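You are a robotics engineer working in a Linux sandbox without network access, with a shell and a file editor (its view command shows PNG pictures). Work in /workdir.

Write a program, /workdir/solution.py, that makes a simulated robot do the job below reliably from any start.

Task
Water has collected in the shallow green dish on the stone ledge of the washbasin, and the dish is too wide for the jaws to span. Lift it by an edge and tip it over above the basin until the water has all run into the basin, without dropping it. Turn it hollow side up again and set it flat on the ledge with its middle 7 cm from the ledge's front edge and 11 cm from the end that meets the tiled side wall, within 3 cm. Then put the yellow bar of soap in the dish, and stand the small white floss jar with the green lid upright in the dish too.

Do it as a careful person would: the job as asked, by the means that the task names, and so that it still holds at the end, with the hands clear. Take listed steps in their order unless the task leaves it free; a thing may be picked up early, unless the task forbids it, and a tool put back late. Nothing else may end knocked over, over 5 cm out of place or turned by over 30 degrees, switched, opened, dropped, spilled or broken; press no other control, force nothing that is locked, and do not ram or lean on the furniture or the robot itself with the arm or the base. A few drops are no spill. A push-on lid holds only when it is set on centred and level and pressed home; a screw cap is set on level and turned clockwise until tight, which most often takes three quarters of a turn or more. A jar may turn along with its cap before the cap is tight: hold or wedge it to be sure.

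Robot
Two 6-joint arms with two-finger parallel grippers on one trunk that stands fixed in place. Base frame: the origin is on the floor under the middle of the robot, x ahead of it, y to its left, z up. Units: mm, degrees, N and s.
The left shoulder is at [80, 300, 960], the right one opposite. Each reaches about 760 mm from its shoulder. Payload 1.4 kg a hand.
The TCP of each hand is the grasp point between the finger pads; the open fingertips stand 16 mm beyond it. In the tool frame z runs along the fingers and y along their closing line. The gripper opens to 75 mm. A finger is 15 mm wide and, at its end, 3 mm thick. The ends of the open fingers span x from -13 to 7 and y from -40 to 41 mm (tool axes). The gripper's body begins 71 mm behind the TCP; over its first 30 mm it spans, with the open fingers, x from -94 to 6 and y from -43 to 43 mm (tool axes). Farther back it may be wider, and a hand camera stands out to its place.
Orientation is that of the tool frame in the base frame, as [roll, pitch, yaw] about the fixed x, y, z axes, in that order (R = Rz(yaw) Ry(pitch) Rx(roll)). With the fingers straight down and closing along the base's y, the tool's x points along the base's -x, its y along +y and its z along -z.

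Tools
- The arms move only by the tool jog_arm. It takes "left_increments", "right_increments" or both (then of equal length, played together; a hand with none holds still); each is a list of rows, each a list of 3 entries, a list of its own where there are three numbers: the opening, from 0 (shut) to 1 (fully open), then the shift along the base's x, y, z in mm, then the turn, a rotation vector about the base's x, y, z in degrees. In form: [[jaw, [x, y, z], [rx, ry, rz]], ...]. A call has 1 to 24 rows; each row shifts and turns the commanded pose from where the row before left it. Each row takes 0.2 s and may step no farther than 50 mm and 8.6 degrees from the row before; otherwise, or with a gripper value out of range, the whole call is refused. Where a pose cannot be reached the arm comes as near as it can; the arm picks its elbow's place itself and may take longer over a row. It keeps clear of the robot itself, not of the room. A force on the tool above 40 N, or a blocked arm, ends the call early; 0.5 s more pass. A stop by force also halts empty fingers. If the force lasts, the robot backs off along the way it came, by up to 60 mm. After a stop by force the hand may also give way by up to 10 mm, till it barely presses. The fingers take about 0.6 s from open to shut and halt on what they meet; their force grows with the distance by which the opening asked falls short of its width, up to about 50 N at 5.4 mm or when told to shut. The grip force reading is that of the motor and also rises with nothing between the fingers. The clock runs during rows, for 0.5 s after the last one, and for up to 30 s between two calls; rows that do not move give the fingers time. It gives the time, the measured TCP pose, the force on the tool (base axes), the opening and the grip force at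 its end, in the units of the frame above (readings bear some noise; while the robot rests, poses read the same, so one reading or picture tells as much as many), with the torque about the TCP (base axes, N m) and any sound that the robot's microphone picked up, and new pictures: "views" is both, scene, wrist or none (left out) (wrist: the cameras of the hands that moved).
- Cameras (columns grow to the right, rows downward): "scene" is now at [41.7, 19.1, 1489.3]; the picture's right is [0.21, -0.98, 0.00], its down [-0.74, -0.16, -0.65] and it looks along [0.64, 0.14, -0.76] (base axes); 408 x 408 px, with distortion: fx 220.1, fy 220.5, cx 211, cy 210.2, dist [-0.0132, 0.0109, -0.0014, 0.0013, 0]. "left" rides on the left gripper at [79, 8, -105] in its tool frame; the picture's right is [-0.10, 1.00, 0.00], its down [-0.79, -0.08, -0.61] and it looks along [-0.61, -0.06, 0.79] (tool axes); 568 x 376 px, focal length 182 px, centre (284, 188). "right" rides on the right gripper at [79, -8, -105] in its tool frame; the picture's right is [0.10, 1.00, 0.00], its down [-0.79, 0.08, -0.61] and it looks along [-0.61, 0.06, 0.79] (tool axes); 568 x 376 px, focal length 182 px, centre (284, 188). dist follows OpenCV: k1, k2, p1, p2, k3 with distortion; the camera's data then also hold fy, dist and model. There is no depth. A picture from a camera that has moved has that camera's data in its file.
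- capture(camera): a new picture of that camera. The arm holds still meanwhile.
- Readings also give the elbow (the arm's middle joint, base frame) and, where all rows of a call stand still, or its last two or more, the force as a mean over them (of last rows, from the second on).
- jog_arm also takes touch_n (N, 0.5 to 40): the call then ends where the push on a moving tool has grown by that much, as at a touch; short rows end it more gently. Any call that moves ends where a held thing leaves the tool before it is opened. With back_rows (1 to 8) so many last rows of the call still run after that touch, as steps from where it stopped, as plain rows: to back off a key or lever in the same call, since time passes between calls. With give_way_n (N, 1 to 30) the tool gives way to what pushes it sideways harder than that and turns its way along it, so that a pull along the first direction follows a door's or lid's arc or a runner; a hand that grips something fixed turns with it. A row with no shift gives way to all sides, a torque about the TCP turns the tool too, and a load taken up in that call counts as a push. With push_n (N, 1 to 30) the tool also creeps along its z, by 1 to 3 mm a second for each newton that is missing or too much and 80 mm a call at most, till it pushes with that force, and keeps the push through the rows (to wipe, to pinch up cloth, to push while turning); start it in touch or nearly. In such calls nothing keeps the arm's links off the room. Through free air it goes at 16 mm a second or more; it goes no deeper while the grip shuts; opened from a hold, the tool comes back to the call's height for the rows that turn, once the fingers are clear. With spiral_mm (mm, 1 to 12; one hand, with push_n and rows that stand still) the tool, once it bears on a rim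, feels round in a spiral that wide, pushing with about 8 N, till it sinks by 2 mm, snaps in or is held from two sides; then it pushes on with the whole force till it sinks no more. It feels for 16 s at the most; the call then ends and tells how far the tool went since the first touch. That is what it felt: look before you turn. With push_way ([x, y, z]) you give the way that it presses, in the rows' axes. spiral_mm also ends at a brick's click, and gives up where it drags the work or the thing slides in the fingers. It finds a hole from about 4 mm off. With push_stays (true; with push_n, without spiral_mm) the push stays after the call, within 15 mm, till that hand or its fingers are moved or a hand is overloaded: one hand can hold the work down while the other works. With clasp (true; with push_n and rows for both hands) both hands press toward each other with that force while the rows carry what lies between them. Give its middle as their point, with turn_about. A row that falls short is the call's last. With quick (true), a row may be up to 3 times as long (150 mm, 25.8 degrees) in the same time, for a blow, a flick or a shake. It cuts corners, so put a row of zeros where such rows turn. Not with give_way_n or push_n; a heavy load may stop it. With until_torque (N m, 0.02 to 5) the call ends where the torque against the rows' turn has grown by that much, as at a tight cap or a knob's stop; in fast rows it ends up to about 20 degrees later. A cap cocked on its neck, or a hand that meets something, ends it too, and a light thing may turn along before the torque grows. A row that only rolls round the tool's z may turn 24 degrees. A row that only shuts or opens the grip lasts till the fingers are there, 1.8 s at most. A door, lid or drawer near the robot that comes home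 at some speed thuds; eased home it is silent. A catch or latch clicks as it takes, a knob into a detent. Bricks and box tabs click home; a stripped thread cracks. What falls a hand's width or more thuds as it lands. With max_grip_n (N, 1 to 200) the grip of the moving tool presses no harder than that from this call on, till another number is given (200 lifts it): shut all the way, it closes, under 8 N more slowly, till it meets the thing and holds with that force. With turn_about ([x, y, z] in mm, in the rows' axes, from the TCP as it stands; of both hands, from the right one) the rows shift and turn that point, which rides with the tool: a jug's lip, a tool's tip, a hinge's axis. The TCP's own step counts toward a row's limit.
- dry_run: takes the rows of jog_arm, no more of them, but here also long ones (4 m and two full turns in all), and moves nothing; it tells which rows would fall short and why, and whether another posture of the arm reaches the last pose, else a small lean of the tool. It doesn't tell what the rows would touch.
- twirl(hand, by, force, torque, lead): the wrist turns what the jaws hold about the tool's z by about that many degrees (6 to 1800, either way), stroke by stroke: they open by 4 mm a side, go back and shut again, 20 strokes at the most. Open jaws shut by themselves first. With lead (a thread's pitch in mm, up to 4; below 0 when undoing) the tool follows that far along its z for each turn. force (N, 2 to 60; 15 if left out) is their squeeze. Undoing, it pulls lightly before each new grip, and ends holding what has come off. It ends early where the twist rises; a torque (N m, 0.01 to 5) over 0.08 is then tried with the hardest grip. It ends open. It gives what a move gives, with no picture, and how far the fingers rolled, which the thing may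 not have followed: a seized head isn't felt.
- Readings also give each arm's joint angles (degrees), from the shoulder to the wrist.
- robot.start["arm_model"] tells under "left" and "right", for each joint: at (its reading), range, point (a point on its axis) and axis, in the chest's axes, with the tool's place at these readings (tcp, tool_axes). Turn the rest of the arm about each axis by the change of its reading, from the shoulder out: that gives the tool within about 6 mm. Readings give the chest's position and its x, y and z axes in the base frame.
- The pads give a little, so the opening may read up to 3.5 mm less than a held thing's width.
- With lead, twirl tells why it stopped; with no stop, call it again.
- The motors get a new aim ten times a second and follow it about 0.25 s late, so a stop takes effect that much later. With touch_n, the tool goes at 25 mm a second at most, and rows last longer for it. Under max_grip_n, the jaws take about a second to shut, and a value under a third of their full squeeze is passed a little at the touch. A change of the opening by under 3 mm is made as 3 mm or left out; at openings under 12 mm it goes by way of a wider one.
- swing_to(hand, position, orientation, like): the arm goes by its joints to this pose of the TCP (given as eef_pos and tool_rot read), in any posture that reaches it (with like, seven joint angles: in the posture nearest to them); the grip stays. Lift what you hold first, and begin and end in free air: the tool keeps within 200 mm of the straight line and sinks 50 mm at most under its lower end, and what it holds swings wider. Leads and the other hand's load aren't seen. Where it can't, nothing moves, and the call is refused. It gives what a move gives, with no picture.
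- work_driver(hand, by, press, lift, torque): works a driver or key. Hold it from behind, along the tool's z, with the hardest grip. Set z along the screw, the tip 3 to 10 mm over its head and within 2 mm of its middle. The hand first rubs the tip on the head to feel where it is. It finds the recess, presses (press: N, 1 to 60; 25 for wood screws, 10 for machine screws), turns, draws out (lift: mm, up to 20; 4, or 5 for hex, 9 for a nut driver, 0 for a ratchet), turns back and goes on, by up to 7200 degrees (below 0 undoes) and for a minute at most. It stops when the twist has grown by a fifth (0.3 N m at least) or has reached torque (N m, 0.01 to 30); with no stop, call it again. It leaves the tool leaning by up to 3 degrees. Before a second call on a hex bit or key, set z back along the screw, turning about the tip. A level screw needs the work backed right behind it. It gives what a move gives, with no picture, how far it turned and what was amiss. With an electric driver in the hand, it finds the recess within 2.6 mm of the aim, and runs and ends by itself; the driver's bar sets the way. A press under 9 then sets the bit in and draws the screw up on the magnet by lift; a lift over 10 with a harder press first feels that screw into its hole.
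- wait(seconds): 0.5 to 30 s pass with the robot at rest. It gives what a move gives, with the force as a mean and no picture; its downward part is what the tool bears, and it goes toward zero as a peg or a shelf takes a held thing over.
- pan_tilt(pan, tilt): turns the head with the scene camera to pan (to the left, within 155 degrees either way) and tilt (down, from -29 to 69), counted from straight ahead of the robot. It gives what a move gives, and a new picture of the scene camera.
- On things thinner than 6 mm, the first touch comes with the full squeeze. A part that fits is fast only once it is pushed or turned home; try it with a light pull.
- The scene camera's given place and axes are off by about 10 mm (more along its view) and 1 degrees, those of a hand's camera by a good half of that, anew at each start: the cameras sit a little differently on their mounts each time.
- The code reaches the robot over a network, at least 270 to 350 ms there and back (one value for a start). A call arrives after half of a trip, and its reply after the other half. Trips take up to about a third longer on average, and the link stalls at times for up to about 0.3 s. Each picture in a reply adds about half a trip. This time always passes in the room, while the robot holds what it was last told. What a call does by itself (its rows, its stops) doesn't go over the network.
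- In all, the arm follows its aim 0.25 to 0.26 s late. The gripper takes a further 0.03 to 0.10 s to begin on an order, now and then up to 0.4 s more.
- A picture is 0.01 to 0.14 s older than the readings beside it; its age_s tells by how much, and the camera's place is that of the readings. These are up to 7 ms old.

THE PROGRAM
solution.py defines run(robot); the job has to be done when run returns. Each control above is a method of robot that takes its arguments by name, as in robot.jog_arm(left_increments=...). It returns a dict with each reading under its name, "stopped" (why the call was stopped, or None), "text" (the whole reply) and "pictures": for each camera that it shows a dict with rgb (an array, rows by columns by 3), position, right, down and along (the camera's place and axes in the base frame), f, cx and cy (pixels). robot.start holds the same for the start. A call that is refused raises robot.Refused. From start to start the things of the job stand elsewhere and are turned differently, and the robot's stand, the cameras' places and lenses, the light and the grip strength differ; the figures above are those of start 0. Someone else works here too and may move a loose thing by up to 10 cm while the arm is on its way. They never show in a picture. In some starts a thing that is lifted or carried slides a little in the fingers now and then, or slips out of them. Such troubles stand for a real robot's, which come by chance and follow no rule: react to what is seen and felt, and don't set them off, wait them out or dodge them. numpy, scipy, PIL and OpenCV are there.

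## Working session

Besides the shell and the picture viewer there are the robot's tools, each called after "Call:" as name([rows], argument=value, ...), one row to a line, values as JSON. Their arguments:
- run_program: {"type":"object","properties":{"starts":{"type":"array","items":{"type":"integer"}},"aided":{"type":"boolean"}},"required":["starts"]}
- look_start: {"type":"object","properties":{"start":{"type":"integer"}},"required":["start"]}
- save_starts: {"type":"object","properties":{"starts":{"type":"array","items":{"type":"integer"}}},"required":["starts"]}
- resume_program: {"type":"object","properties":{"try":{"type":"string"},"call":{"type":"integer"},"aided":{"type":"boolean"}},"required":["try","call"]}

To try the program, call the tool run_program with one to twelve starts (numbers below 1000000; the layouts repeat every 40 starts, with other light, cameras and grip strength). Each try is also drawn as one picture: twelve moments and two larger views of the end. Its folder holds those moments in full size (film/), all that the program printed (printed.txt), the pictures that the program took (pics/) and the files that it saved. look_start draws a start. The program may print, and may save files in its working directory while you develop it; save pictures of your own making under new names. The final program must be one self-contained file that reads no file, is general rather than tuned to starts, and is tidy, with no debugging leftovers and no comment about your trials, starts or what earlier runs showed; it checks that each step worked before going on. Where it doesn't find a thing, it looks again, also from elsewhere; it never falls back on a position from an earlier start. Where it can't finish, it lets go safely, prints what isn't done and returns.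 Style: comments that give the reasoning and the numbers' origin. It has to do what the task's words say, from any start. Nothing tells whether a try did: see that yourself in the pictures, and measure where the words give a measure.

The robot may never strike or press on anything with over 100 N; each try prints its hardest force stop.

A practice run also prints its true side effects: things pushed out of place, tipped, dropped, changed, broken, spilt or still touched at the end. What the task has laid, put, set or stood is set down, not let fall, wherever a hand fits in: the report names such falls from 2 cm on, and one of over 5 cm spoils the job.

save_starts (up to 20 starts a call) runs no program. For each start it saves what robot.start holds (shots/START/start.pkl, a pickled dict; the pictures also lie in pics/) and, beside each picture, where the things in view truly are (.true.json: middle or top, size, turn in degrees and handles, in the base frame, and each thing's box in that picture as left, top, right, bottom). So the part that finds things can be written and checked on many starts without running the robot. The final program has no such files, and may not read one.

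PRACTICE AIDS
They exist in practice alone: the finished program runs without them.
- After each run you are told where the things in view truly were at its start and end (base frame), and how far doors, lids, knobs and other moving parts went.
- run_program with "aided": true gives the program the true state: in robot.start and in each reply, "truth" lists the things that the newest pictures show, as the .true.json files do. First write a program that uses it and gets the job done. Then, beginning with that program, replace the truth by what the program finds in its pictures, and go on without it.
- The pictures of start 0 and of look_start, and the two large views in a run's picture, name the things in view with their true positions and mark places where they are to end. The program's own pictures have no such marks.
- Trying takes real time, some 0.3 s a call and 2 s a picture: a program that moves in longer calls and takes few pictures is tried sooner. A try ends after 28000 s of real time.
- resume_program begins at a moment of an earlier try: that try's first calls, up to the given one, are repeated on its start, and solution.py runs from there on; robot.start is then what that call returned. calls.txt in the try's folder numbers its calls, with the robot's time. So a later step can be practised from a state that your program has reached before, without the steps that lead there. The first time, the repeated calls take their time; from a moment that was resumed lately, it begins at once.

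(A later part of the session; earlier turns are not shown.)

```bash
        return grips

    def reach_for_soap(self):
        """Squeezed at a skew of over 15 degrees, the slippery bar shoots forward. So one open finger
        first swings its near end round; a mm of push turns it by 1.5 degrees and shifts it by half a mm."""
        arm, grips = self.arm, self.soap_grips()
        for turns_left in (3, 2, 1, 0):
            grip = self.reach_for("soap", grips, JAW_SPAN)
            if not grip or abs(grip.yaw) < 17 or not turns_left:
                return grip
            soap, side = self.things["soap"], np.sign(grip.yaw)
            # Its middle has to stay 12 mm inside the rim's edges.
            room = soap.p[1] - BASIN_SIDE - 12 if side > 0 else BOWL[0, 1] - 12 - soap.p[1]
            push = min((abs(grip.yaw) - 5) / 1.5, 2 * room if soap.p[2] > RIM - 20 else np.inf)
            if push < 5:
                return grip
            way = -side * arm.pose.R[:, 1]
            gap = clearance(self.balls(JAW_SPAN), grip, solids_of("soap", Pose()))
            note("swing", gap, push)
            arm.go(arm.pose.moved(way * (gap + push)), speed=25, free=False)
            self.things["soap"] = soap.moved(way * push / 2, Z * side * push * 1.5)
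            arm.go(arm.pose.moved(-8 * way), speed=40, free=False)
            arm.rise(42)
            if "soap" not in self.look(seek=["soap"]):
                raise Setback("the soap is no longer where it was")

    def reach_for_jar(self):
        grips = [(abs(tilt - 38) / 5 + abs(heading - 15) / 20, tip_at([0, 0, 7], tilt, heading))
                 for tilt in range(26, 64, 4) for heading in range(-25, 65, 10)]
        return self.reach_for("jar", grips, 62)

    def spot_in_dish(self):
        """The soap goes across the dish's left half and the jar into the right one, unless the other is in the way."""
        name, dish = self.held, self.things["dish"]
        balls = self.balls(WIDTH[name] + 13)
        solids = FITTINGS[1:] + solids_of("dish", dish)[1:] + self.obstacles("dish")[len(FITTINGS):]
        usual, yaws = (31, [0]) if name == "soap" else (-36, [0, -8, 8])

        def merit(spot):
            tool = self.tool_for(dish @ spot)
            return (min(12, clearance(balls, tool, solids), self.arm.spare(tool) - 3)
                    - abs(spot.p[1] - usual) / 20 - abs(spot.p[0]) / 20 - abs(spot.yaw) / 16)
        best = max((Pose([x, y, DISH_FLOOR], turn(Z * yaw)) for y in range(-44, 45, 4) for yaw in yaws
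                    for x in ([0] if name == "soap" else [0, -20, 20])), key=merit)
        note("spot", best.p, best.yaw, merit(best))
        if merit(best) < -3:
            raise Setback(f"the {name} can't be brought into the dish")
        return dish @ best

    def put_in(self, name):
        arm = self.arm
        if not self.held:
            self.find(name)
            if self.rests_in_dish(name):
                return
            if not (self.reach_for_soap() if name == "soap" else self.reach_for_jar()):
                raise Setback(f"the {name} can't be reached")
            self.take(name)
            arm.rise(20, speed=50)
        self.check_hold()
        for _ in range(4):
            # High enough for the camera to look into the dish from 45 mm over its rim.
            dish, tool = self.things["dish"], self.tool_for(self.spot_in_dish())
            self.travel(arm.drawn_in(tool.moved(Z * max(40, LEDGE + 70 - tool(arm.mount.p)[2])), 15), speed=150)
            if "dish" not in self.look(seek=["dish"]):
                break
            if np.linalg.norm(self.things["dish"].p - dish.p) < 15:
                self.check_hold()
                self.set_down(self.spot_in_dish())
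                return
        raise Setback("the dish is no longer where it was")

    # ---- the whole job

    def park_left_hand(self):
        """It isn't needed, and starts where the right hand swings the dish."""
        step = (np.array([270, 450, 950]) - self.robot.start["left_eef_pos"]) / 8
        self.robot.jog_arm(left_increments=[[1.0, step.tolist(), [0, 0, 0]]] * 8, views="none")

    def survey(self):
        """Looks at all that should be done by now."""
        if not self.oriented:
            self.get_bearings()
        if self.held != "dish":
            inside = [name for name in self.things if self.over_dish(name, self.things[name].p)]
            self.find("dish", *inside)
            if self.emptied and not inside and not self.held and looks_wet(self.view, self.things["dish"]):
                self.emptied = False

    def open_steps(self):
        """What isn't done, in the task's order. The dish may be 3 cm off; 18 mm leaves room for error."""
        placed = "dish" in self.things and np.linalg.norm((self.things["dish"].p - DISH_GOAL.p)[:2]) < 18
        steps = [(self.emptied, "pouring the water out", self.empty_dish),
                 (placed, "setting the dish in its place", self.place_dish),
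                 (self.rests_in_dish("soap"), "putting the soap in the dish", lambda: self.put_in("soap")),
                 (self.rests_in_dish("jar"), "standing the jar in the dish", lambda: self.put_in("jar"))]
        steps = [(title, action) for done, title, action in steps if not done]
        # What is in the hand is put down first.
        return sorted(steps, key=lambda step: self.held in ("soap", "jar") and self.held not in step[0])

    def back_off(self):
        """After a setback: frees the hand if it holds nothing, and lifts it clear."""
        arm = self.arm
        arm.read(self.robot.wait(seconds=1))
        if self.held and self.fingers_hold(self.held):
            arm.rise(25, speed=50)
        else:
            self.let_go(min(JAW_SPAN, WIDTH.get(self.held, arm.width) + 20))

    def withdraw(self):
        """Puts back whatever is still held, and takes the hand away from the ledge."""
        if self.held:
            self.travel(self.arm.drawn_in(self.tool_for(self.taken_from.moved(Z * 45)), 8), speed=100)
            self.set_down(self.taken_from)
        if self.oriented:
            self.travel(LOOKOUTS[0].moved([-130, 0, 20]))


def run(robot):
    job = Job(robot)
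    job.park_left_hand()
    # Each round looks, then does the first step that is still open; four rounds do the job and a fifth confirms it.
    finished, tries = False, collections.Counter()
    while not finished and max(tries.values(), default=0) < 6:
        title = "looking round"
        try:
            job.survey()
            steps = job.open_steps()
            finished = not steps
            if steps:
                title, action = steps[0]
                note("STEP", title)
                action()
        except Setback as setback:
            print(f"{title}: {setback}")
            note("SETBACK", title, str(setback))
            with contextlib.suppress(Setback):
                job.back_off()
        tries[title] += 1
    for _ in range(3):
        try:
            job.withdraw()
            break
        except Setback as setback:
            print(f"withdrawing: {setback}")
            with contextlib.suppress(Setback):
                job.back_off()
    undone = [title for title, _ in job.open_steps()] or ["checking the result"]
    print("Done." if finished else "Not done: " + "; ".join(undone) + ".")
E
sed -i 's/^import copy$/import collections\nimport contextlib\nimport copy/' p1_base.py; cd ..; sh build.sh; cd tools; sed -i "s/job.choose('soap',G,75)/job.choose('soap',G,75,8)/" t_grips.py; python t_grips.py | cut -c1-70 | paste - - | head -30
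```

```text
0.05965304374694824	0 (13.48 [ 0.3 -1.1 19.4] 50.00 15.00 28.84) 0.1
1 (8.96 [-22.4  -2.2  18.8] 54.00 15.00 19.86) 0.1	2 (10.79 [-22.4  -2.2  18.2] 58.00 15.00 30.66) 0.1
3 (13.48 [ 0.3 -1.1 19.4] 50.00 15.00 28.84) 0.1	4 (8.80 [ 0.1 -0.5 18.2] 58.00 15.00 25.39) 0.1
5 (14.16 [ 0.1 -0.8 19.4] 50.00 10.00 24.85) 0.1	6 (12.79 [-23.   -0.6  18.8] 54.00 5.00 29.24) 0.1
7 (14.26 [-7.8 -0.9 20.4] 42.00 10.00 28.98) 0.1	8 (11.00 [-22.4  -2.2  18.8] 54.00 15.00 31.81) 0.1
9 (-3.84 [-20.   -5.3  16.7] 66.00 30.00 16.68) 0.1	10 (14.62 [-23.    0.   20.4] 42.00 -0.00 33.01) 0.1
11 (8.86 [-22.4  -2.2  18.2] 58.00 15.00 32.30) 0.1	12 (13.74 [-7.9 -0.8 19.4] 50.00 10.00 31.41) 0.1
13 (14.16 [ 0.1 -0.8 19.4] 50.00 10.00 24.85) 0.1	14 (11.00 [-22.4  -2.2  18.8] 54.00 15.00 31.81) 0.1
15 (11.00 [-22.4  -2.2  18.8] 54.00 15.00 31.81) 0.1	16 (11.96 [-22.8  -1.3  18.8] 54.00 10.00 29.95) 0.1
17 (10.97 [-23.    0.   19.4] 50.00 -0.00 21.90) 0.1	18 (10.69 [-22.4  -2.2  18.8] 54.00 15.00 31.81) 0.1
19 (1.05 [-21.   -4.2  16.7] 66.00 25.00 20.99) 0.1	20 (14.16 [ 0.1 -0.8 19.4] 50.00 10.00 24.85) 0.1
21 (6.67 [-22.4  -2.2  19.4] 50.00 15.00 8.85) 0.1	22 (17.17 [ 0.   0.  19.9] 46.00 -0.00 32.59) 0.1
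23 (8.96 [-22.4  -2.2  18.8] 54.00 15.00 19.86) 0.1	24 (12.57 [-15.9  -0.8  18.8] 54.00 10.00 27.75) 0.1
25 (18.17 [ 0.  0. 21.] 34.00 -0.00 36.14) 0.1	26 (14.16 [ 0.1 -0.8 19.4] 50.00 10.00 24.85) 0.1
27 (14.16 [ 0.1 -0.8 19.4] 50.00 10.00 24.85) 0.1	28 (1.14 [-21.   -4.2  18.2] 58.00 25.00 28.10) 0.1
29 (11.46 [-22.4  -2.2  19.4] 50.00 15.00 30.62) 0.1	30 (17.83 [ 0.   0.  20.8] 38.00 -0.00 28.75) 0.1
31 (8.96 [-22.4  -2.2  18.8] 54.00 15.00 19.86) 0.1	32 (8.44 [ 0.1 -0.5 18.2] 58.00 15.00 33.18) 0.2
33 (8.05 [-22.4  -2.2  19.4] 50.00 15.00 14.65) 0.1	34 (18.05 [ 0.  0. 21.] 34.00 -0.00 27.53) 0.1
35 (8.96 [-22.4  -2.2  18.8] 54.00 15.00 19.86) 0.1	36 (14.16 [ 0.1 -0.8 19.4] 50.00 10.00 24.85) 0.1
37 (5.86 [-22.8   1.3  19.4] 50.00 -10.00 8.97) 0.2	38 (4.68 [-22.4  -2.1  16.7] 66.00 15.00 16.24) 0.1
39 (10.39 [-22.4  -2.2  18.8] 54.00 15.00 31.81) 0.1	
```

```bash
cd /workdir; ls; ls dev tools; wc -l dev/*.py solution.py; cat build.sh
```

```text
__pycache__
build.sh
dev
pics
runs
shots
solution.py
start0
tools
view
dev:
old
p1_base.py
p2_see.py
p2b_find.py
p3_kin.py
p4_room.py
p5_arm.py
p6_job.py
p9_dev.py
x0.py

tools:
armerr.pkl
armerr.py
ba.pkl
ba.py
boxfit.py
calls.py
common.py
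crop.py
errmodel.py
fingers.py
fric.py
fric2.py
fric3.py
lag.py
lay.pkl
lay.py
lib.py
manh.py
mont.py
n.sh
ortho.py
t46.py
t_find.py
t_grips.py
t_ik.py
t_load.py
t_mv.py
t_pour.py
t_pour2.py
t_sp.py
t_wet.py
truths.py
    67 dev/p1_base.py
   237 dev/p2_see.py
   151 dev/p2b_find.py
    56 dev/p3_kin.py
    60 dev/p4_room.py
   189 dev/p5_arm.py
   583 dev/p6_job.py
    37 dev/p9_dev.py
    26 dev/x0.py
  1396 solution.py
  2802 total
cd /workdir/dev; for f in p1_base.py p2_see.py p2b_find.py p3_kin.py p4_room.py p5_arm.py p6_job.py p9_dev.py; do cat $f; echo; echo; done > ../solution.py; python -m py_compile ../solution.py
```

```bash
cd /workdir; cat dev/p1_base.py dev/p5_arm.py
```

```text
import collections
import contextlib
import copy
import dataclasses
import itertools

import cv2
import numpy as np
from scipy.ndimage import map_coordinates
from scipy.optimize import least_squares
from scipy.spatial.transform import Rotation

X, Y, Z = np.eye(3)


def turn(vector):
    """Rotation matrix of a rotation vector in degrees."""
    return Rotation.from_rotvec(vector, degrees=True).as_matrix()


def turn_vector(matrix):
    return Rotation.from_matrix(matrix).as_rotvec(degrees=True)


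def unit(v):
    return v / (np.linalg.norm(v, axis=-1, keepdims=True) + 1e-12)


def angle_between(a, b):
    return float(np.degrees(np.arccos(np.clip(unit(a) @ unit(b), -1, 1))))


class Pose:
    """A rigid frame: origin p and axes R (as columns)."""

    def __init__(self, p=(0, 0, 0), R=None):
        self.p = np.array(p, float)
        self.R = np.eye(3) if R is None else np.array(R, float)

    def __matmul__(self, other):
        return Pose(self.p + self.R @ other.p, self.R @ other.R)

    def __call__(self, points):
        return np.asarray(points, float) @ self.R.T + self.p

    def inverse(self):
        return Pose(-self.R.T @ self.p, self.R.T)

    def moved(self, shift=(0, 0, 0), rotation=(0, 0, 0)):
        """Shifted, and turned about its own origin, along the outer frame's axes."""
        return Pose(self.p + shift, turn(rotation) @ self.R)

    def toward(self, other, share):
        return self.moved((other.p - self.p) * share, turn_vector(other.R @ self.R.T) * share)

    def angle_to(self, other):
        return float(np.linalg.norm(turn_vector(other.R @ self.R.T)))

    @property
    def yaw(self):
        return float(np.degrees(np.arctan2(-self.R[0, 1], self.R[1, 1])))

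    @property
    def lean(self):
        return angle_between(self.R[:, 2], Z)


class Setback(Exception):
    """A step didn't work out. The job looks again and goes on from what it then sees."""


MM_PER_DEGREE = 5.5  # a row's two limits, 50 mm and 8.6 degrees, stand in about this ratio


def evenly(poses, count):
    """Evenly spaced poses on the straight stretches through a list of poses."""
    run = np.cumsum([0] + [max(np.linalg.norm(b.p - a.p), MM_PER_DEGREE * a.angle_to(b), 1e-3)
                           for a, b in zip(poses, poses[1:])])
    at = np.interp(np.linspace(0, run[-1], count), run, np.arange(len(poses)))
    return [poses[k].toward(poses[k + 1], a - k) for a, k in zip(at, np.minimum(at, len(poses) - 2).astype(int))]


class Arm:
    """The right arm, moved and reported in the room's frame.

    The joints truly stand a few degrees off their readings. A Kalman filter learns
    these offsets from the hand camera's attitude and height in every picture.
    """

    # Degrees by which each joint trails its command, all fitted to free moves: through friction,
    # through the arm's own weight, and through a full dish (per mm that a degree lifts the dish).
    LAG = np.array([0.19, 0.84, 0.40, 0.36, 0.32, 0.30])
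    SAG = np.array([0, -0.11, -0.07, -0.03, 0, 0])
    GIVE = np.array([0, 0.037, 0.055, 0.35, 0.37, 0.32])

    def __init__(self, robot):
        self.robot, self.linkage, self.mount = robot, Linkage(robot.start), MOUNT
        # The filter's state: six joint offsets, then the room's origin in the base frame.
        self.state, self.doubt = np.zeros(8), np.diag([1.0, 2.5, 3.5, 4.0, 2.5, 3.0, 50, 50]) ** 2
        self.way, self.jaw = np.zeros(6), 1.0       # the way that each joint last turned; the opening asked
        self.load, self.load_at = 0, np.zeros(3)    # in full dishes; its middle in the tool frame
        self.read(robot.start)
        # Rows are steps from the commanded pose, which the robot doesn't report, so it is kept here.
        self.aim, self.aim_known = self.linkage.forward(self.angles), True
        self.last_look = self.angles

    @property
    def bend(self):
        return self.state[:6]

    @property
    def corner(self):
        return np.r_[self.state[6:], 0]

    def read(self, reply):
        attitude = Rotation.from_euler("xyz", reply["right_tool_rot"], degrees=True).as_matrix()
        self.angles = self.linkage.solve(Pose(reply["right_eef_pos"], attitude))[0]
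        self.width = reply["right_gripper_width"]

    def pose_at(self, angles):
        return self.linkage.forward(angles + self.bend).moved(-self.corner)

    @property
    def pose(self):
        return self.pose_at(self.angles)

    def joints_for(self, pose):
        return self.linkage.solve(pose.moved(self.corner))[0] - self.bend

    def spare(self, pose):
        """How far a pose lies within reach: mm of stretch left, or five for each degree left in a joint."""
        angles, stretch = self.linkage.solve(pose.moved(self.corner))
        low, high = self.linkage.range.T
        return min(stretch, 5 * np.minimum(angles - self.bend - low, high - angles + self.bend).min())

    def drawn_in(self, pose, spare=25):
        """The pose, brought back until that much reach is left. Nearly straight, the arm shakes at small steps."""
        nearer = (pose.moved(-X * distance) for distance in range(0, 150, 2))
        return next((near for near in nearer if self.spare(near) >= spare), pose)

    def slope(self, angles, point):
        """How a point that rides with the tool shifts, and how the tool turns, with the filter's state."""
        return np.c_[self.linkage.jacobian(angles + self.bend, point + self.corner), -np.eye(6, 2)]

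    def learn(self, slope, error, noise):
        gain = self.doubt @ slope.T @ np.linalg.inv(slope @ self.doubt @ slope.T + noise)
        self.state = self.state + gain @ error
        self.doubt = (np.eye(8) - gain @ slope) @ self.doubt

    def place(self, view, angles):
        """Gives a hand picture its true pose, and learns from how the room's lines run in it."""
        # Posture and load change the offsets a little from one look to the next.
        self.doubt = self.doubt + np.diag(np.r_[0.06 ** 2 + (0.01 * (angles - self.last_look)) ** 2, 0, 0])
        self.last_look = angles
        view.pose = self.pose_at(angles) @ self.mount
        slope = self.slope(angles, view.pose.p)[3:]
        doubt = np.sqrt(np.diag(slope @ self.doubt @ slope.T).max())
        vector, information = square_up(view, np.clip(1.5 * doubt, 0.8, 4))
        self.learn(slope, vector, 4 * np.linalg.inv(information + 1e-3 * np.eye(3)) + 0.2 ** 2 * np.eye(3))
        view.pose = self.pose_at(angles) @ self.mount

    def lead_at(self, angles):
        """By how much each joint's command has to lead for it to stand at these angles."""
        lever = self.slope(angles, self.pose_at(angles)(self.load_at))[2, :6]
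        return self.way * self.LAG + self.SAG + self.load * self.GIVE * lever

    def play(self, aims, **options):
        """Sends commanded poses as rows, split where a step is over a row's limits."""
        rows = []
        for aim in aims:
            shift, rotation = aim.p - self.aim.p, turn_vector(aim.R @ self.aim.R.T)
            parts = int(max(np.linalg.norm(shift) / 48, np.linalg.norm(rotation) / 8.3)) + 1
            rows += [[self.jaw, (shift / parts).tolist(), (rotation / parts).tolist()]] * parts
            self.aim = aim
        for first in range(0, len(rows), 24):
            try:
                reply = self.robot.jog_arm(right_increments=rows[first:first + 24], views="none", **options)
                self.read(reply)
                trouble = reply["stopped"] or next((key for key in reply if "out of reach" in key), None)
            except self.robot.Refused as refusal:
                trouble = f"refused: {refusal}"
            if trouble:
                # The command was cut short somewhere; it lies near the tool.
                self.aim, self.aim_known = self.linkage.forward(self.angles), False
                raise Setback(trouble)

    def follow(self, steps):
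        """One row for each set of joint angles. The lead changes by 0.7 degrees a row at most: a jump would jolt."""
        aims, turning_point = [], self.angles
        lead = self.linkage.solve(self.aim)[0] - self.angles
        for angles in [*steps, *steps[-1:].repeat(4, axis=0)]:
            change = angles - turning_point
            self.way = np.where(np.abs(change) > 0.08, np.sign(change), self.way)
            turning_point = np.where(change * self.way > 0, angles, turning_point)
            lacking = self.lead_at(angles) - lead
            lead = lead + lacking * 0.7 / max(0.7, np.abs(lacking).max())
            aims.append(self.linkage.forward(angles + lead))
            if len(aims) > len(steps) and np.abs(lacking).max() < 0.01:
                break
        self.play(aims)

    def go(self, *poses, speed=150, free=True):
        """Moves through the poses, easing in and out of each call. Speed is the peak, in mm/s, and a joint's
        degrees count toward it too. `free` tells that nothing will touch the hand."""
        path = evenly([self.pose, *poses], 61)
        if min(map(self.spare, path)) < min(2, self.spare(path[0]) - 2):
            raise Setback("a pose is out of reach")
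        joints = np.array([self.joints_for(pose) for pose in path])
        steps = np.maximum(np.linalg.norm(np.diff([pose.p for pose in path], axis=0), axis=1),
                           MM_PER_DEGREE * np.abs(np.diff(joints, axis=0)).max(1))
        run = np.r_[0, np.cumsum(steps + 1e-3)]
        rows = np.pi / 2 * run[-1] / (0.2 * speed)
        calls = int(rows / 20) + 1
        rows = max(4, int(np.ceil(rows / calls)))
        ease = (1 - np.cos(np.pi * np.arange(1, rows + 1) / rows)) / 2
        for call in range(calls):
            self.follow(np.array([np.interp((call + ease) / calls * run[-1], run, joint) for joint in joints.T]).T)
        if free:
            # The lead is good to about 2 mm; a larger miss means that the command isn't where it is thought to be.
            miss, twist = self.pose.p - path[-1].p, turn_vector(self.pose.R @ path[-1].R.T)
            note("went", miss, twist)
            if self.aim_known:
                miss, twist = 0.3 * (np.clip(miss, -8, 8) - np.clip(miss, -2, 2)), 0.3 * (twist - np.clip(twist, -1, 1))
            self.aim, self.aim_known = self.aim.moved(miss, twist), True

    def nudge(self, shift, rotation=(0, 0, 0)):
        """Steps the command itself, which leaves the joints' slack as it is."""
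        self.play([self.aim.moved(np.multiply(shift, share), np.multiply(rotation, share))
                   for share in (0.2, 0.6, 0.9, 1, 1)])

    def lower_to(self, pose):
        """Comes down onto a pose in shrinking steps, so that the shoulder never has to reverse through its slack."""
        self.go(pose.moved(Z * 30), pose.moved(Z * 5), speed=70, free=False)
        for _ in range(3):
            error, twist = pose.p - self.pose.p, turn_vector(pose.R @ self.pose.R.T)
            if error[2] > -2 and np.linalg.norm(pose.R[:, 1] @ error) < 2:
                break
            self.nudge(np.clip([*error[:2], min(0, 0.8 * error[2])], -6, 6), 0.7 * twist)
        note("off", self.pose.p - pose.p, turn_vector(self.pose.R @ pose.R.T))

    def touch_down(self, height):
        """Lowers what is held until it stops following. The arm is so soft that this presses with 2 or 3 N."""
        for _ in range(7):
            before = self.pose.p[2]
            self.nudge(-5 * Z)
            if before - self.pose.p[2] < 2 and self.pose.p[2] < height + 8:
                return

    def rise(self, height, shift=(0, 0, 0), speed=70):
        """Lifts the hand off its work, giving up as little reach as it can."""
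        self.go(self.drawn_in(self.pose.moved(Z * height + shift), min(25, self.spare(self.pose) + 3)), speed=speed)

    def grip(self, opening, **options):
        """Sets the opening (mm) with the arm at rest."""
        self.jaw = float(np.clip(opening / JAW_SPAN, 0, 1))
        self.play([self.aim] * 3, **options)
```

```bash
cd /workdir; cat dev/p6_job.py
```

```text
DISH_GOAL = Pose([70, 110, LEDGE])   # from the task: 7 cm from the front edge, 11 cm from the wall
DISH_FLOOR = 3.0
WIDTH = {"dish": 3, "soap": 52, "jar": 33}                      # mm between the pads
WEIGHT = {"dish": 0.5, "water": 0.5, "soap": 0.77, "jar": 0.2}  # in full dishes, from how far each pulls the arm down
# Hand poses from which the ledge, the basin's rim and its bowl are seen past the fingers.
LOOKOUTS = [pointing([-30, 150, 905], 28, 3), pointing([-30, 270, 925], 35, 28),
            pointing([-110, 250, 935], 18, 40), pointing([-70, 400, 940], 30, 50)]
# The room that the soap or the jar may take up on the rim, wherever someone has put them meanwhile.
ON_THE_RIM = [Solid([BASIN_FRONT, 278, RIM], [230, 340, RIM + 36]),
              Solid([BASIN_FRONT - 3, 278, RIM], [-55, 470, RIM + 36])]


def squared(pose):
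    """The same upright box, named so that its yaw lies within 90 degrees of zero."""
    return Pose(pose.p, turn(Z * ((pose.yaw + 90) % 180 - 90)))


def behind_walls(view, dish):
    """A copy of a picture in which the dish's walls that face the camera count as hiding what is in it."""
    view = copy.copy(view)
    corners = np.array([[-55, -80], [55, -80], [55, 80], [-55, 80]])
    eye = dish.inverse()(view.pose.p)[:2]
    for a, b in zip(corners, np.roll(corners, -1, axis=0)):
        if (eye - (a + b) / 2) @ (a + b) > 0:
            wall = np.array([[*(end * inset), z] for end in (a, b) for z in (0, 25) for inset in (1, 0.94)])
            view.hidden = view.hidden | silhouette(view, dish(wall))
    return view


def looks_wet(view, dish):
    """Water greys the dish's floor: it shows at most 0.75 of the front wall's saturation when wet, over 1 when dry."""
    saturations = []
    for xs, zs in ((np.linspace(-15, 40, 12), [6]), ([-55], np.linspace(8, 20, 4))):
        pixels = view.project(dish(list(itertools.product(xs, np.linspace(-55, 55, 20), zs))))
        pixels = pixels[view.clear_at(pixels)]
        saturations.append(np.median(sample(view.hsv[..., 1], pixels)) if len(pixels) > 20 else np.nan)
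    note("wet", saturations)
    return bool(saturations[0] < 0.88 * saturations[1])


class Job:
    def __init__(self, robot):
        self.robot, self.arm = robot, Arm(robot)
        self.things = {}            # where each thing was last seen
        self.view = None            # the latest picture
        self.held = None            # the name of what the fingers hold
        self.in_hand = self.as_taken = self.taken_from = None
        self.riders = {}            # what lies in the dish while it is carried, in the dish's frame
        self.oriented = self.emptied = False

    # ---- seeing

    def picture(self):
        return View(self.robot.capture(camera="right")["pictures"]["right"])

    def look(self, seek=(), room=False, shot=None):
        """Takes a hand picture and returns the names of the things that show in it.

        They are looked for where they were, and those in `seek` everywhere else too.
        """
        arm = self.arm
        view, angles = shot or (self.picture(), arm.angles)
        bare = copy.copy(view)
        view.pose = arm.mount
        hide_hand(view, arm.mount, arm.width)
        if self.held:
            view.hidden = view.hidden | silhouette(view, self.in_hand(SHAPE[self.held]), 3)
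        arm.place(view, angles)
        camera = bare.pose = view.pose
        slope = arm.slope(angles, camera.p)[2]
        height_doubt = np.sqrt(slope @ arm.doubt @ slope + 2 ** 2)
        found = {}
        for name in (name for name in SHAPE if name != self.held):
            # The camera looks out from between the fingers, so they can't hide what they straddle.
            astride = name in self.things and arm.pose_at(angles).inverse()(self.things[name].p)[2] < 45
            part = bare if astride and name != "dish" and not self.held else view
            if name != "dish" and "dish" in self.things:
                part = behind_walls(part, found["dish"][1].pose if "dish" in found else self.things["dish"])
            result = self.track(part, name, height_doubt)
            if name in seek and not (result and result[1].support > 0.8):
                other = search(part, name, height_doubt)
                if other and (not result or other[1].support > result[1].support + 0.15):
                    result = other
            note(name, result and (result[0], result[1].pose.p, result[1].pose.yaw, result[1].support, result[1].doubt))
            if result:
                found[name] = result

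        def corrected(pose):
            return arm.pose_at(angles) @ arm.mount @ camera.inverse() @ pose

        # The things rest on known heights, which tells the camera's own.
        for name, (level, seen) in found.items():
            point = corrected(seen.pose).p
            if level != BOWL_FLOOR and seen.support > 0.65 and not self.over_dish(name, point):
                arm.learn(arm.slope(angles, point)[2:3], np.array([level - point[2]]), 4 * seen.doubt[2] ** 2 + 1)
        if room:
            view.pose = corrected(camera)
            shift, sharpness = find_room(view, 16)
            note("room", shift, sharpness)
            if sharpness > 0.4:
                arm.learn(arm.slope(angles, np.array([0, 150, LEDGE]))[:2], -shift[:2], 3 ** 2 * np.eye(2))
        for name, (_, seen) in found.items():
            self.things[name] = squared(corrected(seen.pose))
        self.view, view.pose = view, corrected(camera)
        note("look", arm.pose.p, "bend", arm.state, {n: (self.things[n].p, self.things[n].yaw, found[n][1].support) for n in found})
        return set(found)

    def track(self, view, name, height_doubt):
        """Refits a thing near where it was; its level and sighting, or None."""
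        if name not in self.things:
            return None
        before = self.things[name]
        level = min(levels_at(*before.p[:2]) or [LEDGE], key=lambda z: abs(z - before.p[2]))
        level += DISH_FLOOR * self.over_dish(name, before.p)
        guess = Pose([*before.p[:2], level], before.R)
        seen = sight(view, name, guess, [10, 10, height_doubt, 0, 0, 0 if name == "jar" else 8])
        if seen and seen.support > 0.5 and abs(seen.pose.p[2] - level) < 3 * height_doubt + 3:
            return level, seen
        return None

    def over_dish(self, name, point):
        if name == "dish" or "dish" not in self.things:
            return False
        return bool(np.all(np.abs(self.things["dish"].inverse()(point)) < [55, 80, 25]))

    def rests_in_dish(self, name):
        """Whether a thing was seen lying flat or standing upright inside the walls (52 and 77 mm out, 4 for error)."""
        if name not in self.things or not self.over_dish(name, self.things[name].p):
            return False
        local = self.things["dish"].inverse() @ self.things[name]
        return bool(np.all(np.abs(local(SHAPE[name])[:, :2]) < [56, 81]) and local.p[2] < DISH_FLOOR + 8)

    def find(self, *names):
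        """Looks from one lookout after another, the likeliest first, until all these things have shown."""
        missing = set(names)
        place = self.things.get(names[0], DISH_GOAL).p
        for pose in sorted(LOOKOUTS, key=lambda pose: np.linalg.norm(pose([0, 0, 160]) - place)):
            self.travel(self.arm.drawn_in(pose), None if self.held else JAW_SPAN)
            missing -= self.look(seek=SHAPE, room=True)
            if not missing:
                return
        for name in missing:
            self.things.pop(name, None)
        raise Setback("can't see the " + " or the ".join(sorted(missing)))

    def fingers_hold(self, name):
        """The pads give by up to 3.5 mm, and empty fingers shut to under 1 mm."""
        return max(1, WIDTH[name] - 5) < self.arm.width < WIDTH[name] + 4

    def check_hold(self):
        """Makes sure that the thing is still held, and measures how it now sits in the fingers."""
        name = self.held
        if not self.fingers_hold(name):
            raise Setback(f"the {name} has slipped out")
        view = self.picture()
        view.pose = self.arm.mount
        # The pads fix its side-to-side place; it can slide and swivel between them. Of the jar,
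        # whose lid is in deep shade here, only the height can be told.
        doubt = {"dish": [2, 1, 1.5, 1, 0.8, 0.5], "soap": [3, 1, 1.5, 1, 2, 0], "jar": [0, 0, 2, 0, 0, 0]}
        seen = sight(view, name, self.as_taken, doubt[name])
        note("hold", name, *(((self.as_taken.inverse() @ seen.pose).p, turn_vector(self.as_taken.R.T @ seen.pose.R), seen.support) if seen else ()), self.arm.width)
        if seen and seen.support > (0.5 if name == "dish" else 0.3):
            self.in_hand = seen.pose
            if np.linalg.norm(seen.pose.p - self.as_taken.p) > 5 or seen.pose.angle_to(self.as_taken) > 4:
                self.as_taken = seen.pose

    def get_bearings(self):
        """Measures the camera's mount and finds the room, from poses well above the basin and short of the wall."""
        arm = self.arm
        shots = [(View(self.robot.start["pictures"]["right"]), None)]
        for point, tilt, heading in (([370, -160, 930], 10, 10), ([430, -70, 930], 12, 20), ([490, -120, 920], 22, 3),
                                     ([450, -170, 940], 18, 8), ([400, -100, 950], 20, 15)):
            arm.go(pointing(point - arm.corner, tilt, heading), speed=220)
            shots.append((self.picture(), arm.angles))
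            if len(shots) < 4:
                continue
            arm.mount, misfit = find_mount([view for view, _ in shots])
            # The search spans 120 mm each way round a stand at arm's length from the ledge.
            arm.state[6:], arm.doubt[6:, 6:] = [570, -280], 50 ** 2 * np.eye(2)
            shifts = []
            for view, angles in shots[-3:]:
                hide_hand(view, arm.mount, JAW_SPAN)
                arm.place(view, angles)
                shifts.append(find_room(view, 120)[0][:2])
            shift = np.median(shifts, axis=0)
            note("mount", arm.mount.p - MOUNT.p, misfit, shifts)
            # The fingers' outline has to fit, and two pictures have to agree on the room.
            if misfit < 0.6 and np.sum(np.linalg.norm(shifts - shift, axis=1) < 15) >= 2:
                arm.state[6:] += shift
                for shot in shots[-2:]:
                    self.look(seek=SHAPE, room=True, shot=shot)
                self.oriented = True
                return
        raise Setback("can't make out the ledge")

    # ---- moving

    def obstacles(self, *but):
        things = [solid for name, pose in self.things.items() if name not in but for solid in solids_of(name, pose)]
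        return FITTINGS + things + ON_THE_RIM * (self.held == "dish")

    def balls(self, opening):
        """The hand with what it holds."""
        balls = hand_balls(opening, self.arm.mount)
        if self.held:
            x, y, top = SHAPE[self.held].max(0)
            grid = np.array(list(itertools.product(np.linspace(-x, x, 9), np.linspace(-y, y, 11), (0, top))))
            balls = np.vstack([balls, np.c_[self.in_hand(grid), np.zeros(len(grid))]])
        return balls

    def travel(self, goal, opening=None, speed=190):
        """Goes to a pose, straight if that is clear and else up and over."""
        arm, here = self.arm, self.arm.pose
        balls, solids = self.balls(max(arm.width, opening or 0)), self.obstacles()
        wanted = min(25 if self.held else 15, *(clearance(balls, pose, solids) - 1 for pose in (here, goal)))
        reach = min(18, arm.spare(here), arm.spare(goal)) - 4
        ways = []
        for rise in (None, 0, 20, 45, 80):
            via = [] if rise is None else [arm.drawn_in(Pose([*pose.p[:2], max(here.p[2], goal.p[2]) + rise], pose.R))
                                           for pose in (here, goal)]
            steps = evenly([here, *via, goal], 41)[1:]
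            if min(map(arm.spare, steps)) > reach:
                ways.append((min(clearance(balls, pose, solids) for pose in steps), via))
                if ways[-1][0] >= wanted:
                    break
        free, via = max(ways, key=lambda way: way[0], default=(-np.inf, None))
        note("travel", rise, wanted, free)
        if free < min(wanted, 3):
            raise Setback("there is no clear way for the hand")
        if opening is not None:
            arm.jaw = opening / JAW_SPAN
        arm.go(*via, goal, speed=speed)

    def tool_for(self, thing):
        """The tool pose that puts the held thing at a pose."""
        return thing @ self.in_hand.inverse()

    def choose(self, name, grips, opening, reach):
        """The best of some (penalty, tool pose in the thing's frame): `reach` mm within reach, clear of all around."""
        balls, others = self.balls(opening), self.obstacles(name)
        own, tips = solids_of(name, Pose()), balls[:, 2] > -8
        best_score, best = -np.inf, None
        for penalty, grip in sorted(grips, key=lambda g: g[0]):
            pose = self.things[name] @ grip
            spare = self.arm.spare(pose)
            # Reach, room round the hand and room round the thing earn 7, 6 and 8 points at the most.
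            if spare > reach and 21 - penalty > best_score:
                around, astride = clearance(balls[~tips], pose, others), clearance(balls, grip, own)
                score = min(spare, 28) / 4 + min(around, 15) * 0.4 + min(astride, 8) - penalty
                if min(around - 2, astride, clearance(balls[tips], pose, others)) > 2 and score > best_score:
                    best_score, best = score, grip
        note("choose", name, best and (best_score, best.p, 180 - best.lean, best.yaw, self.arm.spare(self.things[name] @ best)))
        return best

    def reach_for(self, name, grips, opening, reach=8):
        """Brings the open fingers onto a thing, looking again on the way. Returns the grip, or None if none suits."""
        arm = self.arm
        for _ in range(5):
            grip = self.choose(name, grips, opening, reach)
            if grip is None:
                return None
            before = self.things[name]
            self.travel(arm.drawn_in((before @ grip).moved(Z * 42), min(25, arm.spare(before @ grip))), opening)
            if name not in self.look(seek=[name]):
                raise Setback(f"the {name} is no longer where it was")
            now = self.things[name]
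            if np.linalg.norm(now.p - before.p) > 9 or now.angle_to(before) > 5 or arm.spare(now @ grip) < reach - 4:
                continue
            arm.lower_to(now @ grip)
            if arm.pose.p[2] > (now @ grip).p[2] + 7:
                raise Setback(f"the hand met something on its way down to the {name}")
            # From this low the rim can hide the soap; then the fingers' width has to tell.
            if name not in self.look() and name == "dish":
                raise Setback("the dish is no longer where it was")
            if np.linalg.norm(self.things[name].p - now.p) < 10:
< truncated lines 276-291 >
... else thing.inverse()(tool.p)
        offset[1] = 78.5 if name == "dish" else 0
        self.held, self.taken_from = name, self.things.pop(name)
        self.in_hand = self.as_taken = tool.inverse() @ Pose(tool.p - square @ offset, square)
        arm.load = sum(WEIGHT[part] for part in [name, *inside] + ["water"] * (not self.emptied))
        arm.load_at = self.in_hand.p

    def let_go(self, opening):
        """Opens the fingers and lifts the hand off. A held thing is expected where it is now."""
        arm = self.arm
        if self.held:
            place = squared(arm.pose @ self.in_hand)
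            self.things.update({self.held: place}, **{name: place @ local for name, local in self.riders.items()})
        self.held, arm.load = None, 0
        arm.grip(opening)
        arm.rise(45)

    def set_down(self, goal):
        """Lowers the held thing until it stands on its place, and lets go."""
        arm, name = self.arm, self.held
        arm.lower_to(self.tool_for(goal.moved(Z * 3)))
        arm.touch_down(self.tool_for(goal).p[2])
        note("down", (arm.pose @ self.in_hand).p - goal.p)
        if (arm.pose @ self.in_hand).p[2] > goal.p[2] + 12:
            raise Setback(f"the {name} came down on something")
        self.let_go(25 if name == "dish" else WIDTH[name] + 13)

    # ---- the dish

    def drag_dish(self):
        """Slides the dish, by fingers hooked inside it, to where its left wall can be pinched."""
        arm, dish = self.arm, self.things["dish"]
        depths = [(tilt / 10 + z, tilt, z) for tilt in range(36, 64, 4) for z in (11, 14)]
        if dish.p[0] + arm.corner[0] > 672 or abs(dish.yaw) > 15:
            # Two fingers, well apart, pull the front wall and keep it square.
            way, opening, goal = -X, JAW_SPAN, Pose([62, np.clip(dish.p[1], 95, 190), LEDGE])
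            grips = [(cost, tip_at([-50 + (25 - z) * np.tan(np.radians(tilt)), y, z], tilt, 0))
                     for cost, tilt, z in depths for y in (-10, 0, 10)]
        else:
            # The back of one finger pulls the right wall. The hand's body keeps it from going nearer the side wall.
            way, opening, goal = -Y, 0, Pose([dish.p[0], 132, LEDGE])
            grips = [(cost, tip_at([0, -62, z], tilt, 0)) for cost, tilt, z in depths]
        if not self.reach_for("dish", grips, opening):
            raise Setback("the dish is out of reach")
        if np.linalg.norm(self.things["dish"].p - dish.p) < 15:
            hook = self.things["dish"].inverse() @ arm.pose
            # The fingers first cross the gap to the wall that they pull.
            balls, walls = self.balls(opening), solids_of("dish", Pose())[1:]
            gap = next((d for d in range(40) if clearance(balls, hook.moved(way * d), walls) < 0.8), 0)
            end = goal @ hook.moved(way * gap)
            arm.go(end, speed=60, free=False)
            # The dish's friction holds the soft arm back.
            arm.nudge(way * np.clip((end.p - arm.pose.p) @ way, 0, 12))
            note("drag", gap, goal.p, arm.pose.p - end.p)
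            self.things["dish"] = goal
        arm.rise(45, -6 * way)

    def lift_dish(self):
        """Pinches the dish's left wall near its middle, where it balances, and lifts it a little."""
        # A flat hand reaches farther into the bowl, but the camera has to stay level with the dish to see it.
        grips = [(abs(tilt - 52) / 3 + abs(x + 4) / 5 + max(0, 20 - grip(self.arm.mount.p)[2]) / 2, grip)
                 for tilt in range(43, 56, 3) for x in (-4, -10, -16) for grip in [tip_at([x, 78.5, 6.5], tilt, 0)]]
        for _ in range(5):
            if self.reach_for("dish", grips, 27, reach=18):
                self.take("dish")
                # It comes away from the side wall as it rises.
                self.arm.rise(18, Y * np.clip(100 - self.taken_from.p[1], 0, 12), speed=40)
                return
            self.drag_dish()
            self.find("dish")
        raise Setback("the dish's edge can't be reached")

    def pouring_poses(self):
        """Tool poses that tip the dish from level to past upright, about its near right corner.

        The dish reaches out from the hand, so it starts headed far left to get that corner
        over the bowl, and swings back as it tips to spare the wrist. The corner goes as deep
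        into the bowl as the arm reaches, and as low as clears the rim and what stands on it.
        """
        lip, tips = np.array([-45, -76, 25]), [0, 15, 30, 60, 90, 115]
        headings, slants = [85, 78, 66, 38, 8, -15], [35, 35, 35, 32, 18, 0]
        balls, solids = self.balls(3), self.obstacles()
        for depth in range(85, 35, -5):
            poses = []
            for tip in range(0, 116, 5):
                R = turn(Z * np.interp(tip, tips, headings)) @ turn(tip * turn(-Z * np.interp(tip, tips, slants)) @ X)
                inward = [np.interp(tip, [40, 110], ends) for ends in ([depth, 80], [depth + 10, 120])]
                pose = self.tool_for(Pose(np.r_[BOWL[0] + inward, max(805, 868 - 2 * tip)] - R @ lip, R))
                for _ in range(8):
                    pose = pose.moved(Z * max(0, max(18, 28 - tip) - clearance(balls, pose, solids)))
                if self.arm.spare(pose) < min(28 if tip < 60 else 15, depth - 30):
                    break
                poses.append(pose)
            if len(poses) > 100 / 5:
                note("pour", depth, len(poses), min(map(self.arm.spare, poses)), np.array([(p @ self.in_hand)(lip)[2] for p in poses[::3]]))
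                return poses
        raise Setback("the dish can't be tipped over the bowl")

    def empty_dish(self):
        arm = self.arm
        if not self.held:
            self.lift_dish()
        self.check_hold()
        dish = squared(arm.pose @ self.in_hand)
        if dish.p[1] < BASIN_SIDE:
            # Level, and 30 mm higher than anything on the rim.
            self.travel(arm.drawn_in(self.tool_for(Pose([*dish.p[:2], RIM + 66], dish.R)), 40), speed=90)
            self.check_hold()
        self.travel(self.pouring_poses()[0], speed=120)
        self.check_hold()
        poses = self.pouring_poses()
        # Nearly all the water leaves within the first 30 degrees, so those go slowly.
        arm.go(*poses[:7], speed=55)
        arm.load = WEIGHT["dish"]
        arm.go(*poses[7:13], speed=90)
        arm.go(*poses[13:], speed=120)
        arm.read(self.robot.wait(seconds=3))
        self.check_hold()
        note("tipped", (arm.pose @ self.in_hand).lean)
        self.emptied = (arm.pose @ self.in_hand).lean > 90
        arm.go(*self.pouring_poses()[::-1], speed=190)
        self.place_dish()

    def place_dish(self):
        if not self.held:
            self.lift_dish()
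        self.check_hold()
        if (self.arm.pose @ self.in_hand).p[2] > RIM:
            self.travel(self.arm.drawn_in(self.tool_for(Pose([*DISH_GOAL.p[:2], RIM + 66])), 30))
        self.travel(self.tool_for(DISH_GOAL.moved(Z * 35)), speed=110)
        self.check_hold()
        self.set_down(DISH_GOAL)

    # ---- the soap and the jar

    def soap_grips(self):
        """Grips across the soap's width. A skewed one keeps the camera off the rim and the jar."""
        balls, soap = self.balls(JAW_SPAN), solids_of("soap", Pose())
        left, right = (balls[(balls[:, 2] > -60) & (side * balls[:, 1] > 0)] for side in (1, -1))
        grips = []
        for tilt, skew, x in itertools.product(range(30, 68, 4), range(-35, 36, 5), (0, -8, -16, -23)):
            grip = tip_at([x, 0, 5], tilt, skew)
            grip = grip @ Pose(Y * (clearance(right, grip, soap) - clearance(left, grip, soap)) / 2)
            grips.append((tilt / 12 + abs(skew) / 6 + 3 * (abs(skew) > 15) + abs(x) / 8, grip))
        return grips

    def reach_for_soap(self):
        """Squeezed at a skew of over 15 degrees, the slippery bar shoots forward. So one open finger
        first swings its near end round; a mm of push turns it by 1.5 degrees and shifts it by half a mm."""
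        arm, grips = self.arm, self.soap_grips()
        for turns_left in (3, 2, 1, 0):
            grip = self.reach_for("soap", grips, JAW_SPAN)
            if not grip or abs(grip.yaw) < 17 or not turns_left:
                return grip
            soap, side = self.things["soap"], np.sign(grip.yaw)
            # Its middle has to stay 12 mm inside the rim's edges.
            room = soap.p[1] - BASIN_SIDE - 12 if side > 0 else BOWL[0, 1] - 12 - soap.p[1]
            push = min((abs(grip.yaw) - 5) / 1.5, 2 * room if soap.p[2] > RIM - 20 else np.inf)
            if push < 5:
                return grip
            way = -side * arm.pose.R[:, 1]
            gap = clearance(self.balls(JAW_SPAN), grip, solids_of("soap", Pose()))
            note("swing", gap, push)
            arm.go(arm.pose.moved(way * (gap + push)), speed=25, free=False)
            self.things["soap"] = soap.moved(way * push / 2, Z * side * push * 1.5)
            arm.go(arm.pose.moved(-8 * way), speed=40, free=False)
            arm.rise(42)
            if "soap" not in self.look(seek=["soap"]):
                raise Setback("the soap is no longer where it was")

    def reach_for_jar(self):
        grips = [(abs(tilt - 38) / 5 + abs(heading - 15) / 20, tip_at([0, 0, 7], tilt, heading))
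                 for tilt in range(26, 64, 4) for heading in range(-25, 65, 10)]
        return self.reach_for("jar", grips, 62)

    def spot_in_dish(self):
        """The soap goes across the dish's left half and the jar into the right one, unless the other is in the way."""
        name, dish = self.held, self.things["dish"]
        balls = self.balls(WIDTH[name] + 13)
        solids = FITTINGS[1:] + solids_of("dish", dish)[1:] + self.obstacles("dish")[len(FITTINGS):]
        usual, yaws = (31, [0]) if name == "soap" else (-36, [0, -8, 8])

        def merit(spot):
            tool = self.tool_for(dish @ spot)
            return (min(12, clearance(balls, tool, solids), self.arm.spare(tool) - 3)
                    - abs(spot.p[1] - usual) / 20 - abs(spot.p[0]) / 20 - abs(spot.yaw) / 16)
        best = max((Pose([x, y, DISH_FLOOR], turn(Z * yaw)) for y in range(-44, 45, 4) for yaw in yaws
                    for x in ([0] if name == "soap" else [0, -20, 20])), key=merit)
        note("spot", best.p, best.yaw, merit(best))
        if merit(best) < -3:
            raise Setback(f"the {name} can't be brought into the dish")
        return dish @ best

    def put_in(self, name):
        arm = self.arm
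        if not self.held:
            self.find(name)
            if self.rests_in_dish(name):
                return
            if not (self.reach_for_soap() if name == "soap" else self.reach_for_jar()):
                raise Setback(f"the {name} can't be reached")
            self.take(name)
            arm.rise(20, speed=50)
        self.check_hold()
        for _ in range(4):
            # High enough for the camera to look into the dish from 45 mm over its rim.
            dish, tool = self.things["dish"], self.tool_for(self.spot_in_dish())
            self.travel(arm.drawn_in(tool.moved(Z * max(40, LEDGE + 70 - tool(arm.mount.p)[2])), 15), speed=150)
            if "dish" not in self.look(seek=["dish"]):
                break
            if np.linalg.norm(self.things["dish"].p - dish.p) < 15:
                self.check_hold()
                self.set_down(self.spot_in_dish())
                return
        raise Setback("the dish is no longer where it was")

    # ---- the whole job

    def park_left_hand(self):
        """It isn't needed, and starts where the right hand swings the dish."""
        step = (np.array([270, 450, 950]) - self.robot.start["left_eef_pos"]) / 8
        self.robot.jog_arm(left_increments=[[1.0, step.tolist(), [0, 0, 0]]] * 8, views="none")

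    def survey(self):
        """Looks at all that should be done by now."""
        if not self.oriented:
            self.get_bearings()
        if self.held != "dish":
            inside = [name for name in self.things if self.over_dish(name, self.things[name].p)]
            self.find("dish", *inside)
            if self.emptied and not inside and not self.held and looks_wet(self.view, self.things["dish"]):
                self.emptied = False

    def open_steps(self):
        """What isn't done, in the task's order. The dish may be 3 cm off; 18 mm leaves room for error."""
        placed = "dish" in self.things and np.linalg.norm((self.things["dish"].p - DISH_GOAL.p)[:2]) < 18
        steps = [(self.emptied, "pouring the water out", self.empty_dish),
                 (placed, "setting the dish in its place", self.place_dish),
                 (self.rests_in_dish("soap"), "putting the soap in the dish", lambda: self.put_in("soap")),
                 (self.rests_in_dish("jar"), "standing the jar in the dish", lambda: self.put_in("jar"))]
        steps = [(title, action) for done, title, action in steps if not done]
        # What is in the hand is put down first.
        return sorted(steps, key=lambda step: self.held in ("soap", "jar") and self.held not in step[0])

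    def back_off(self):
        """After a setback: frees the hand if it holds nothing, and lifts it clear."""
        arm = self.arm
        arm.read(self.robot.wait(seconds=1))
        if self.held and self.fingers_hold(self.held):
            arm.rise(25, speed=50)
        else:
            self.let_go(min(JAW_SPAN, WIDTH.get(self.held, arm.width) + 20))

    def withdraw(self):
        """Puts back whatever is still held, and takes the hand away from the ledge."""
        if self.held:
            self.travel(self.arm.drawn_in(self.tool_for(self.taken_from.moved(Z * 45)), 8), speed=100)
            self.set_down(self.taken_from)
        if self.oriented:
            self.travel(LOOKOUTS[0].moved([-130, 0, 20]))


def run(robot):
    job = Job(robot)
    job.park_left_hand()
    # Each round looks, then does the first step that is still open; four rounds do the job and a fifth confirms it.
    finished, tries = False, collections.Counter()
    while not finished and max(tries.values(), default=0) < 6:
        title = "looking round"
        try:
            job.survey()
            steps = job.open_steps()
            finished = not steps
            if steps:
                title, action = steps[0]
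                note("STEP", title)
                action()
        except Setback as setback:
            print(f"{title}: {setback}")
            note("SETBACK", title, str(setback))
            with contextlib.suppress(Setback):
                job.back_off()
        tries[title] += 1
    for _ in range(3):
        try:
            job.withdraw()
            break
        except Setback as setback:
            print(f"withdrawing: {setback}")
            with contextlib.suppress(Setback):
                job.back_off()
    undone = [title for title, _ in job.open_steps()] or ["checking the result"]
    print("Done." if finished else "Not done: " + "; ".join(undone) + ".")
```

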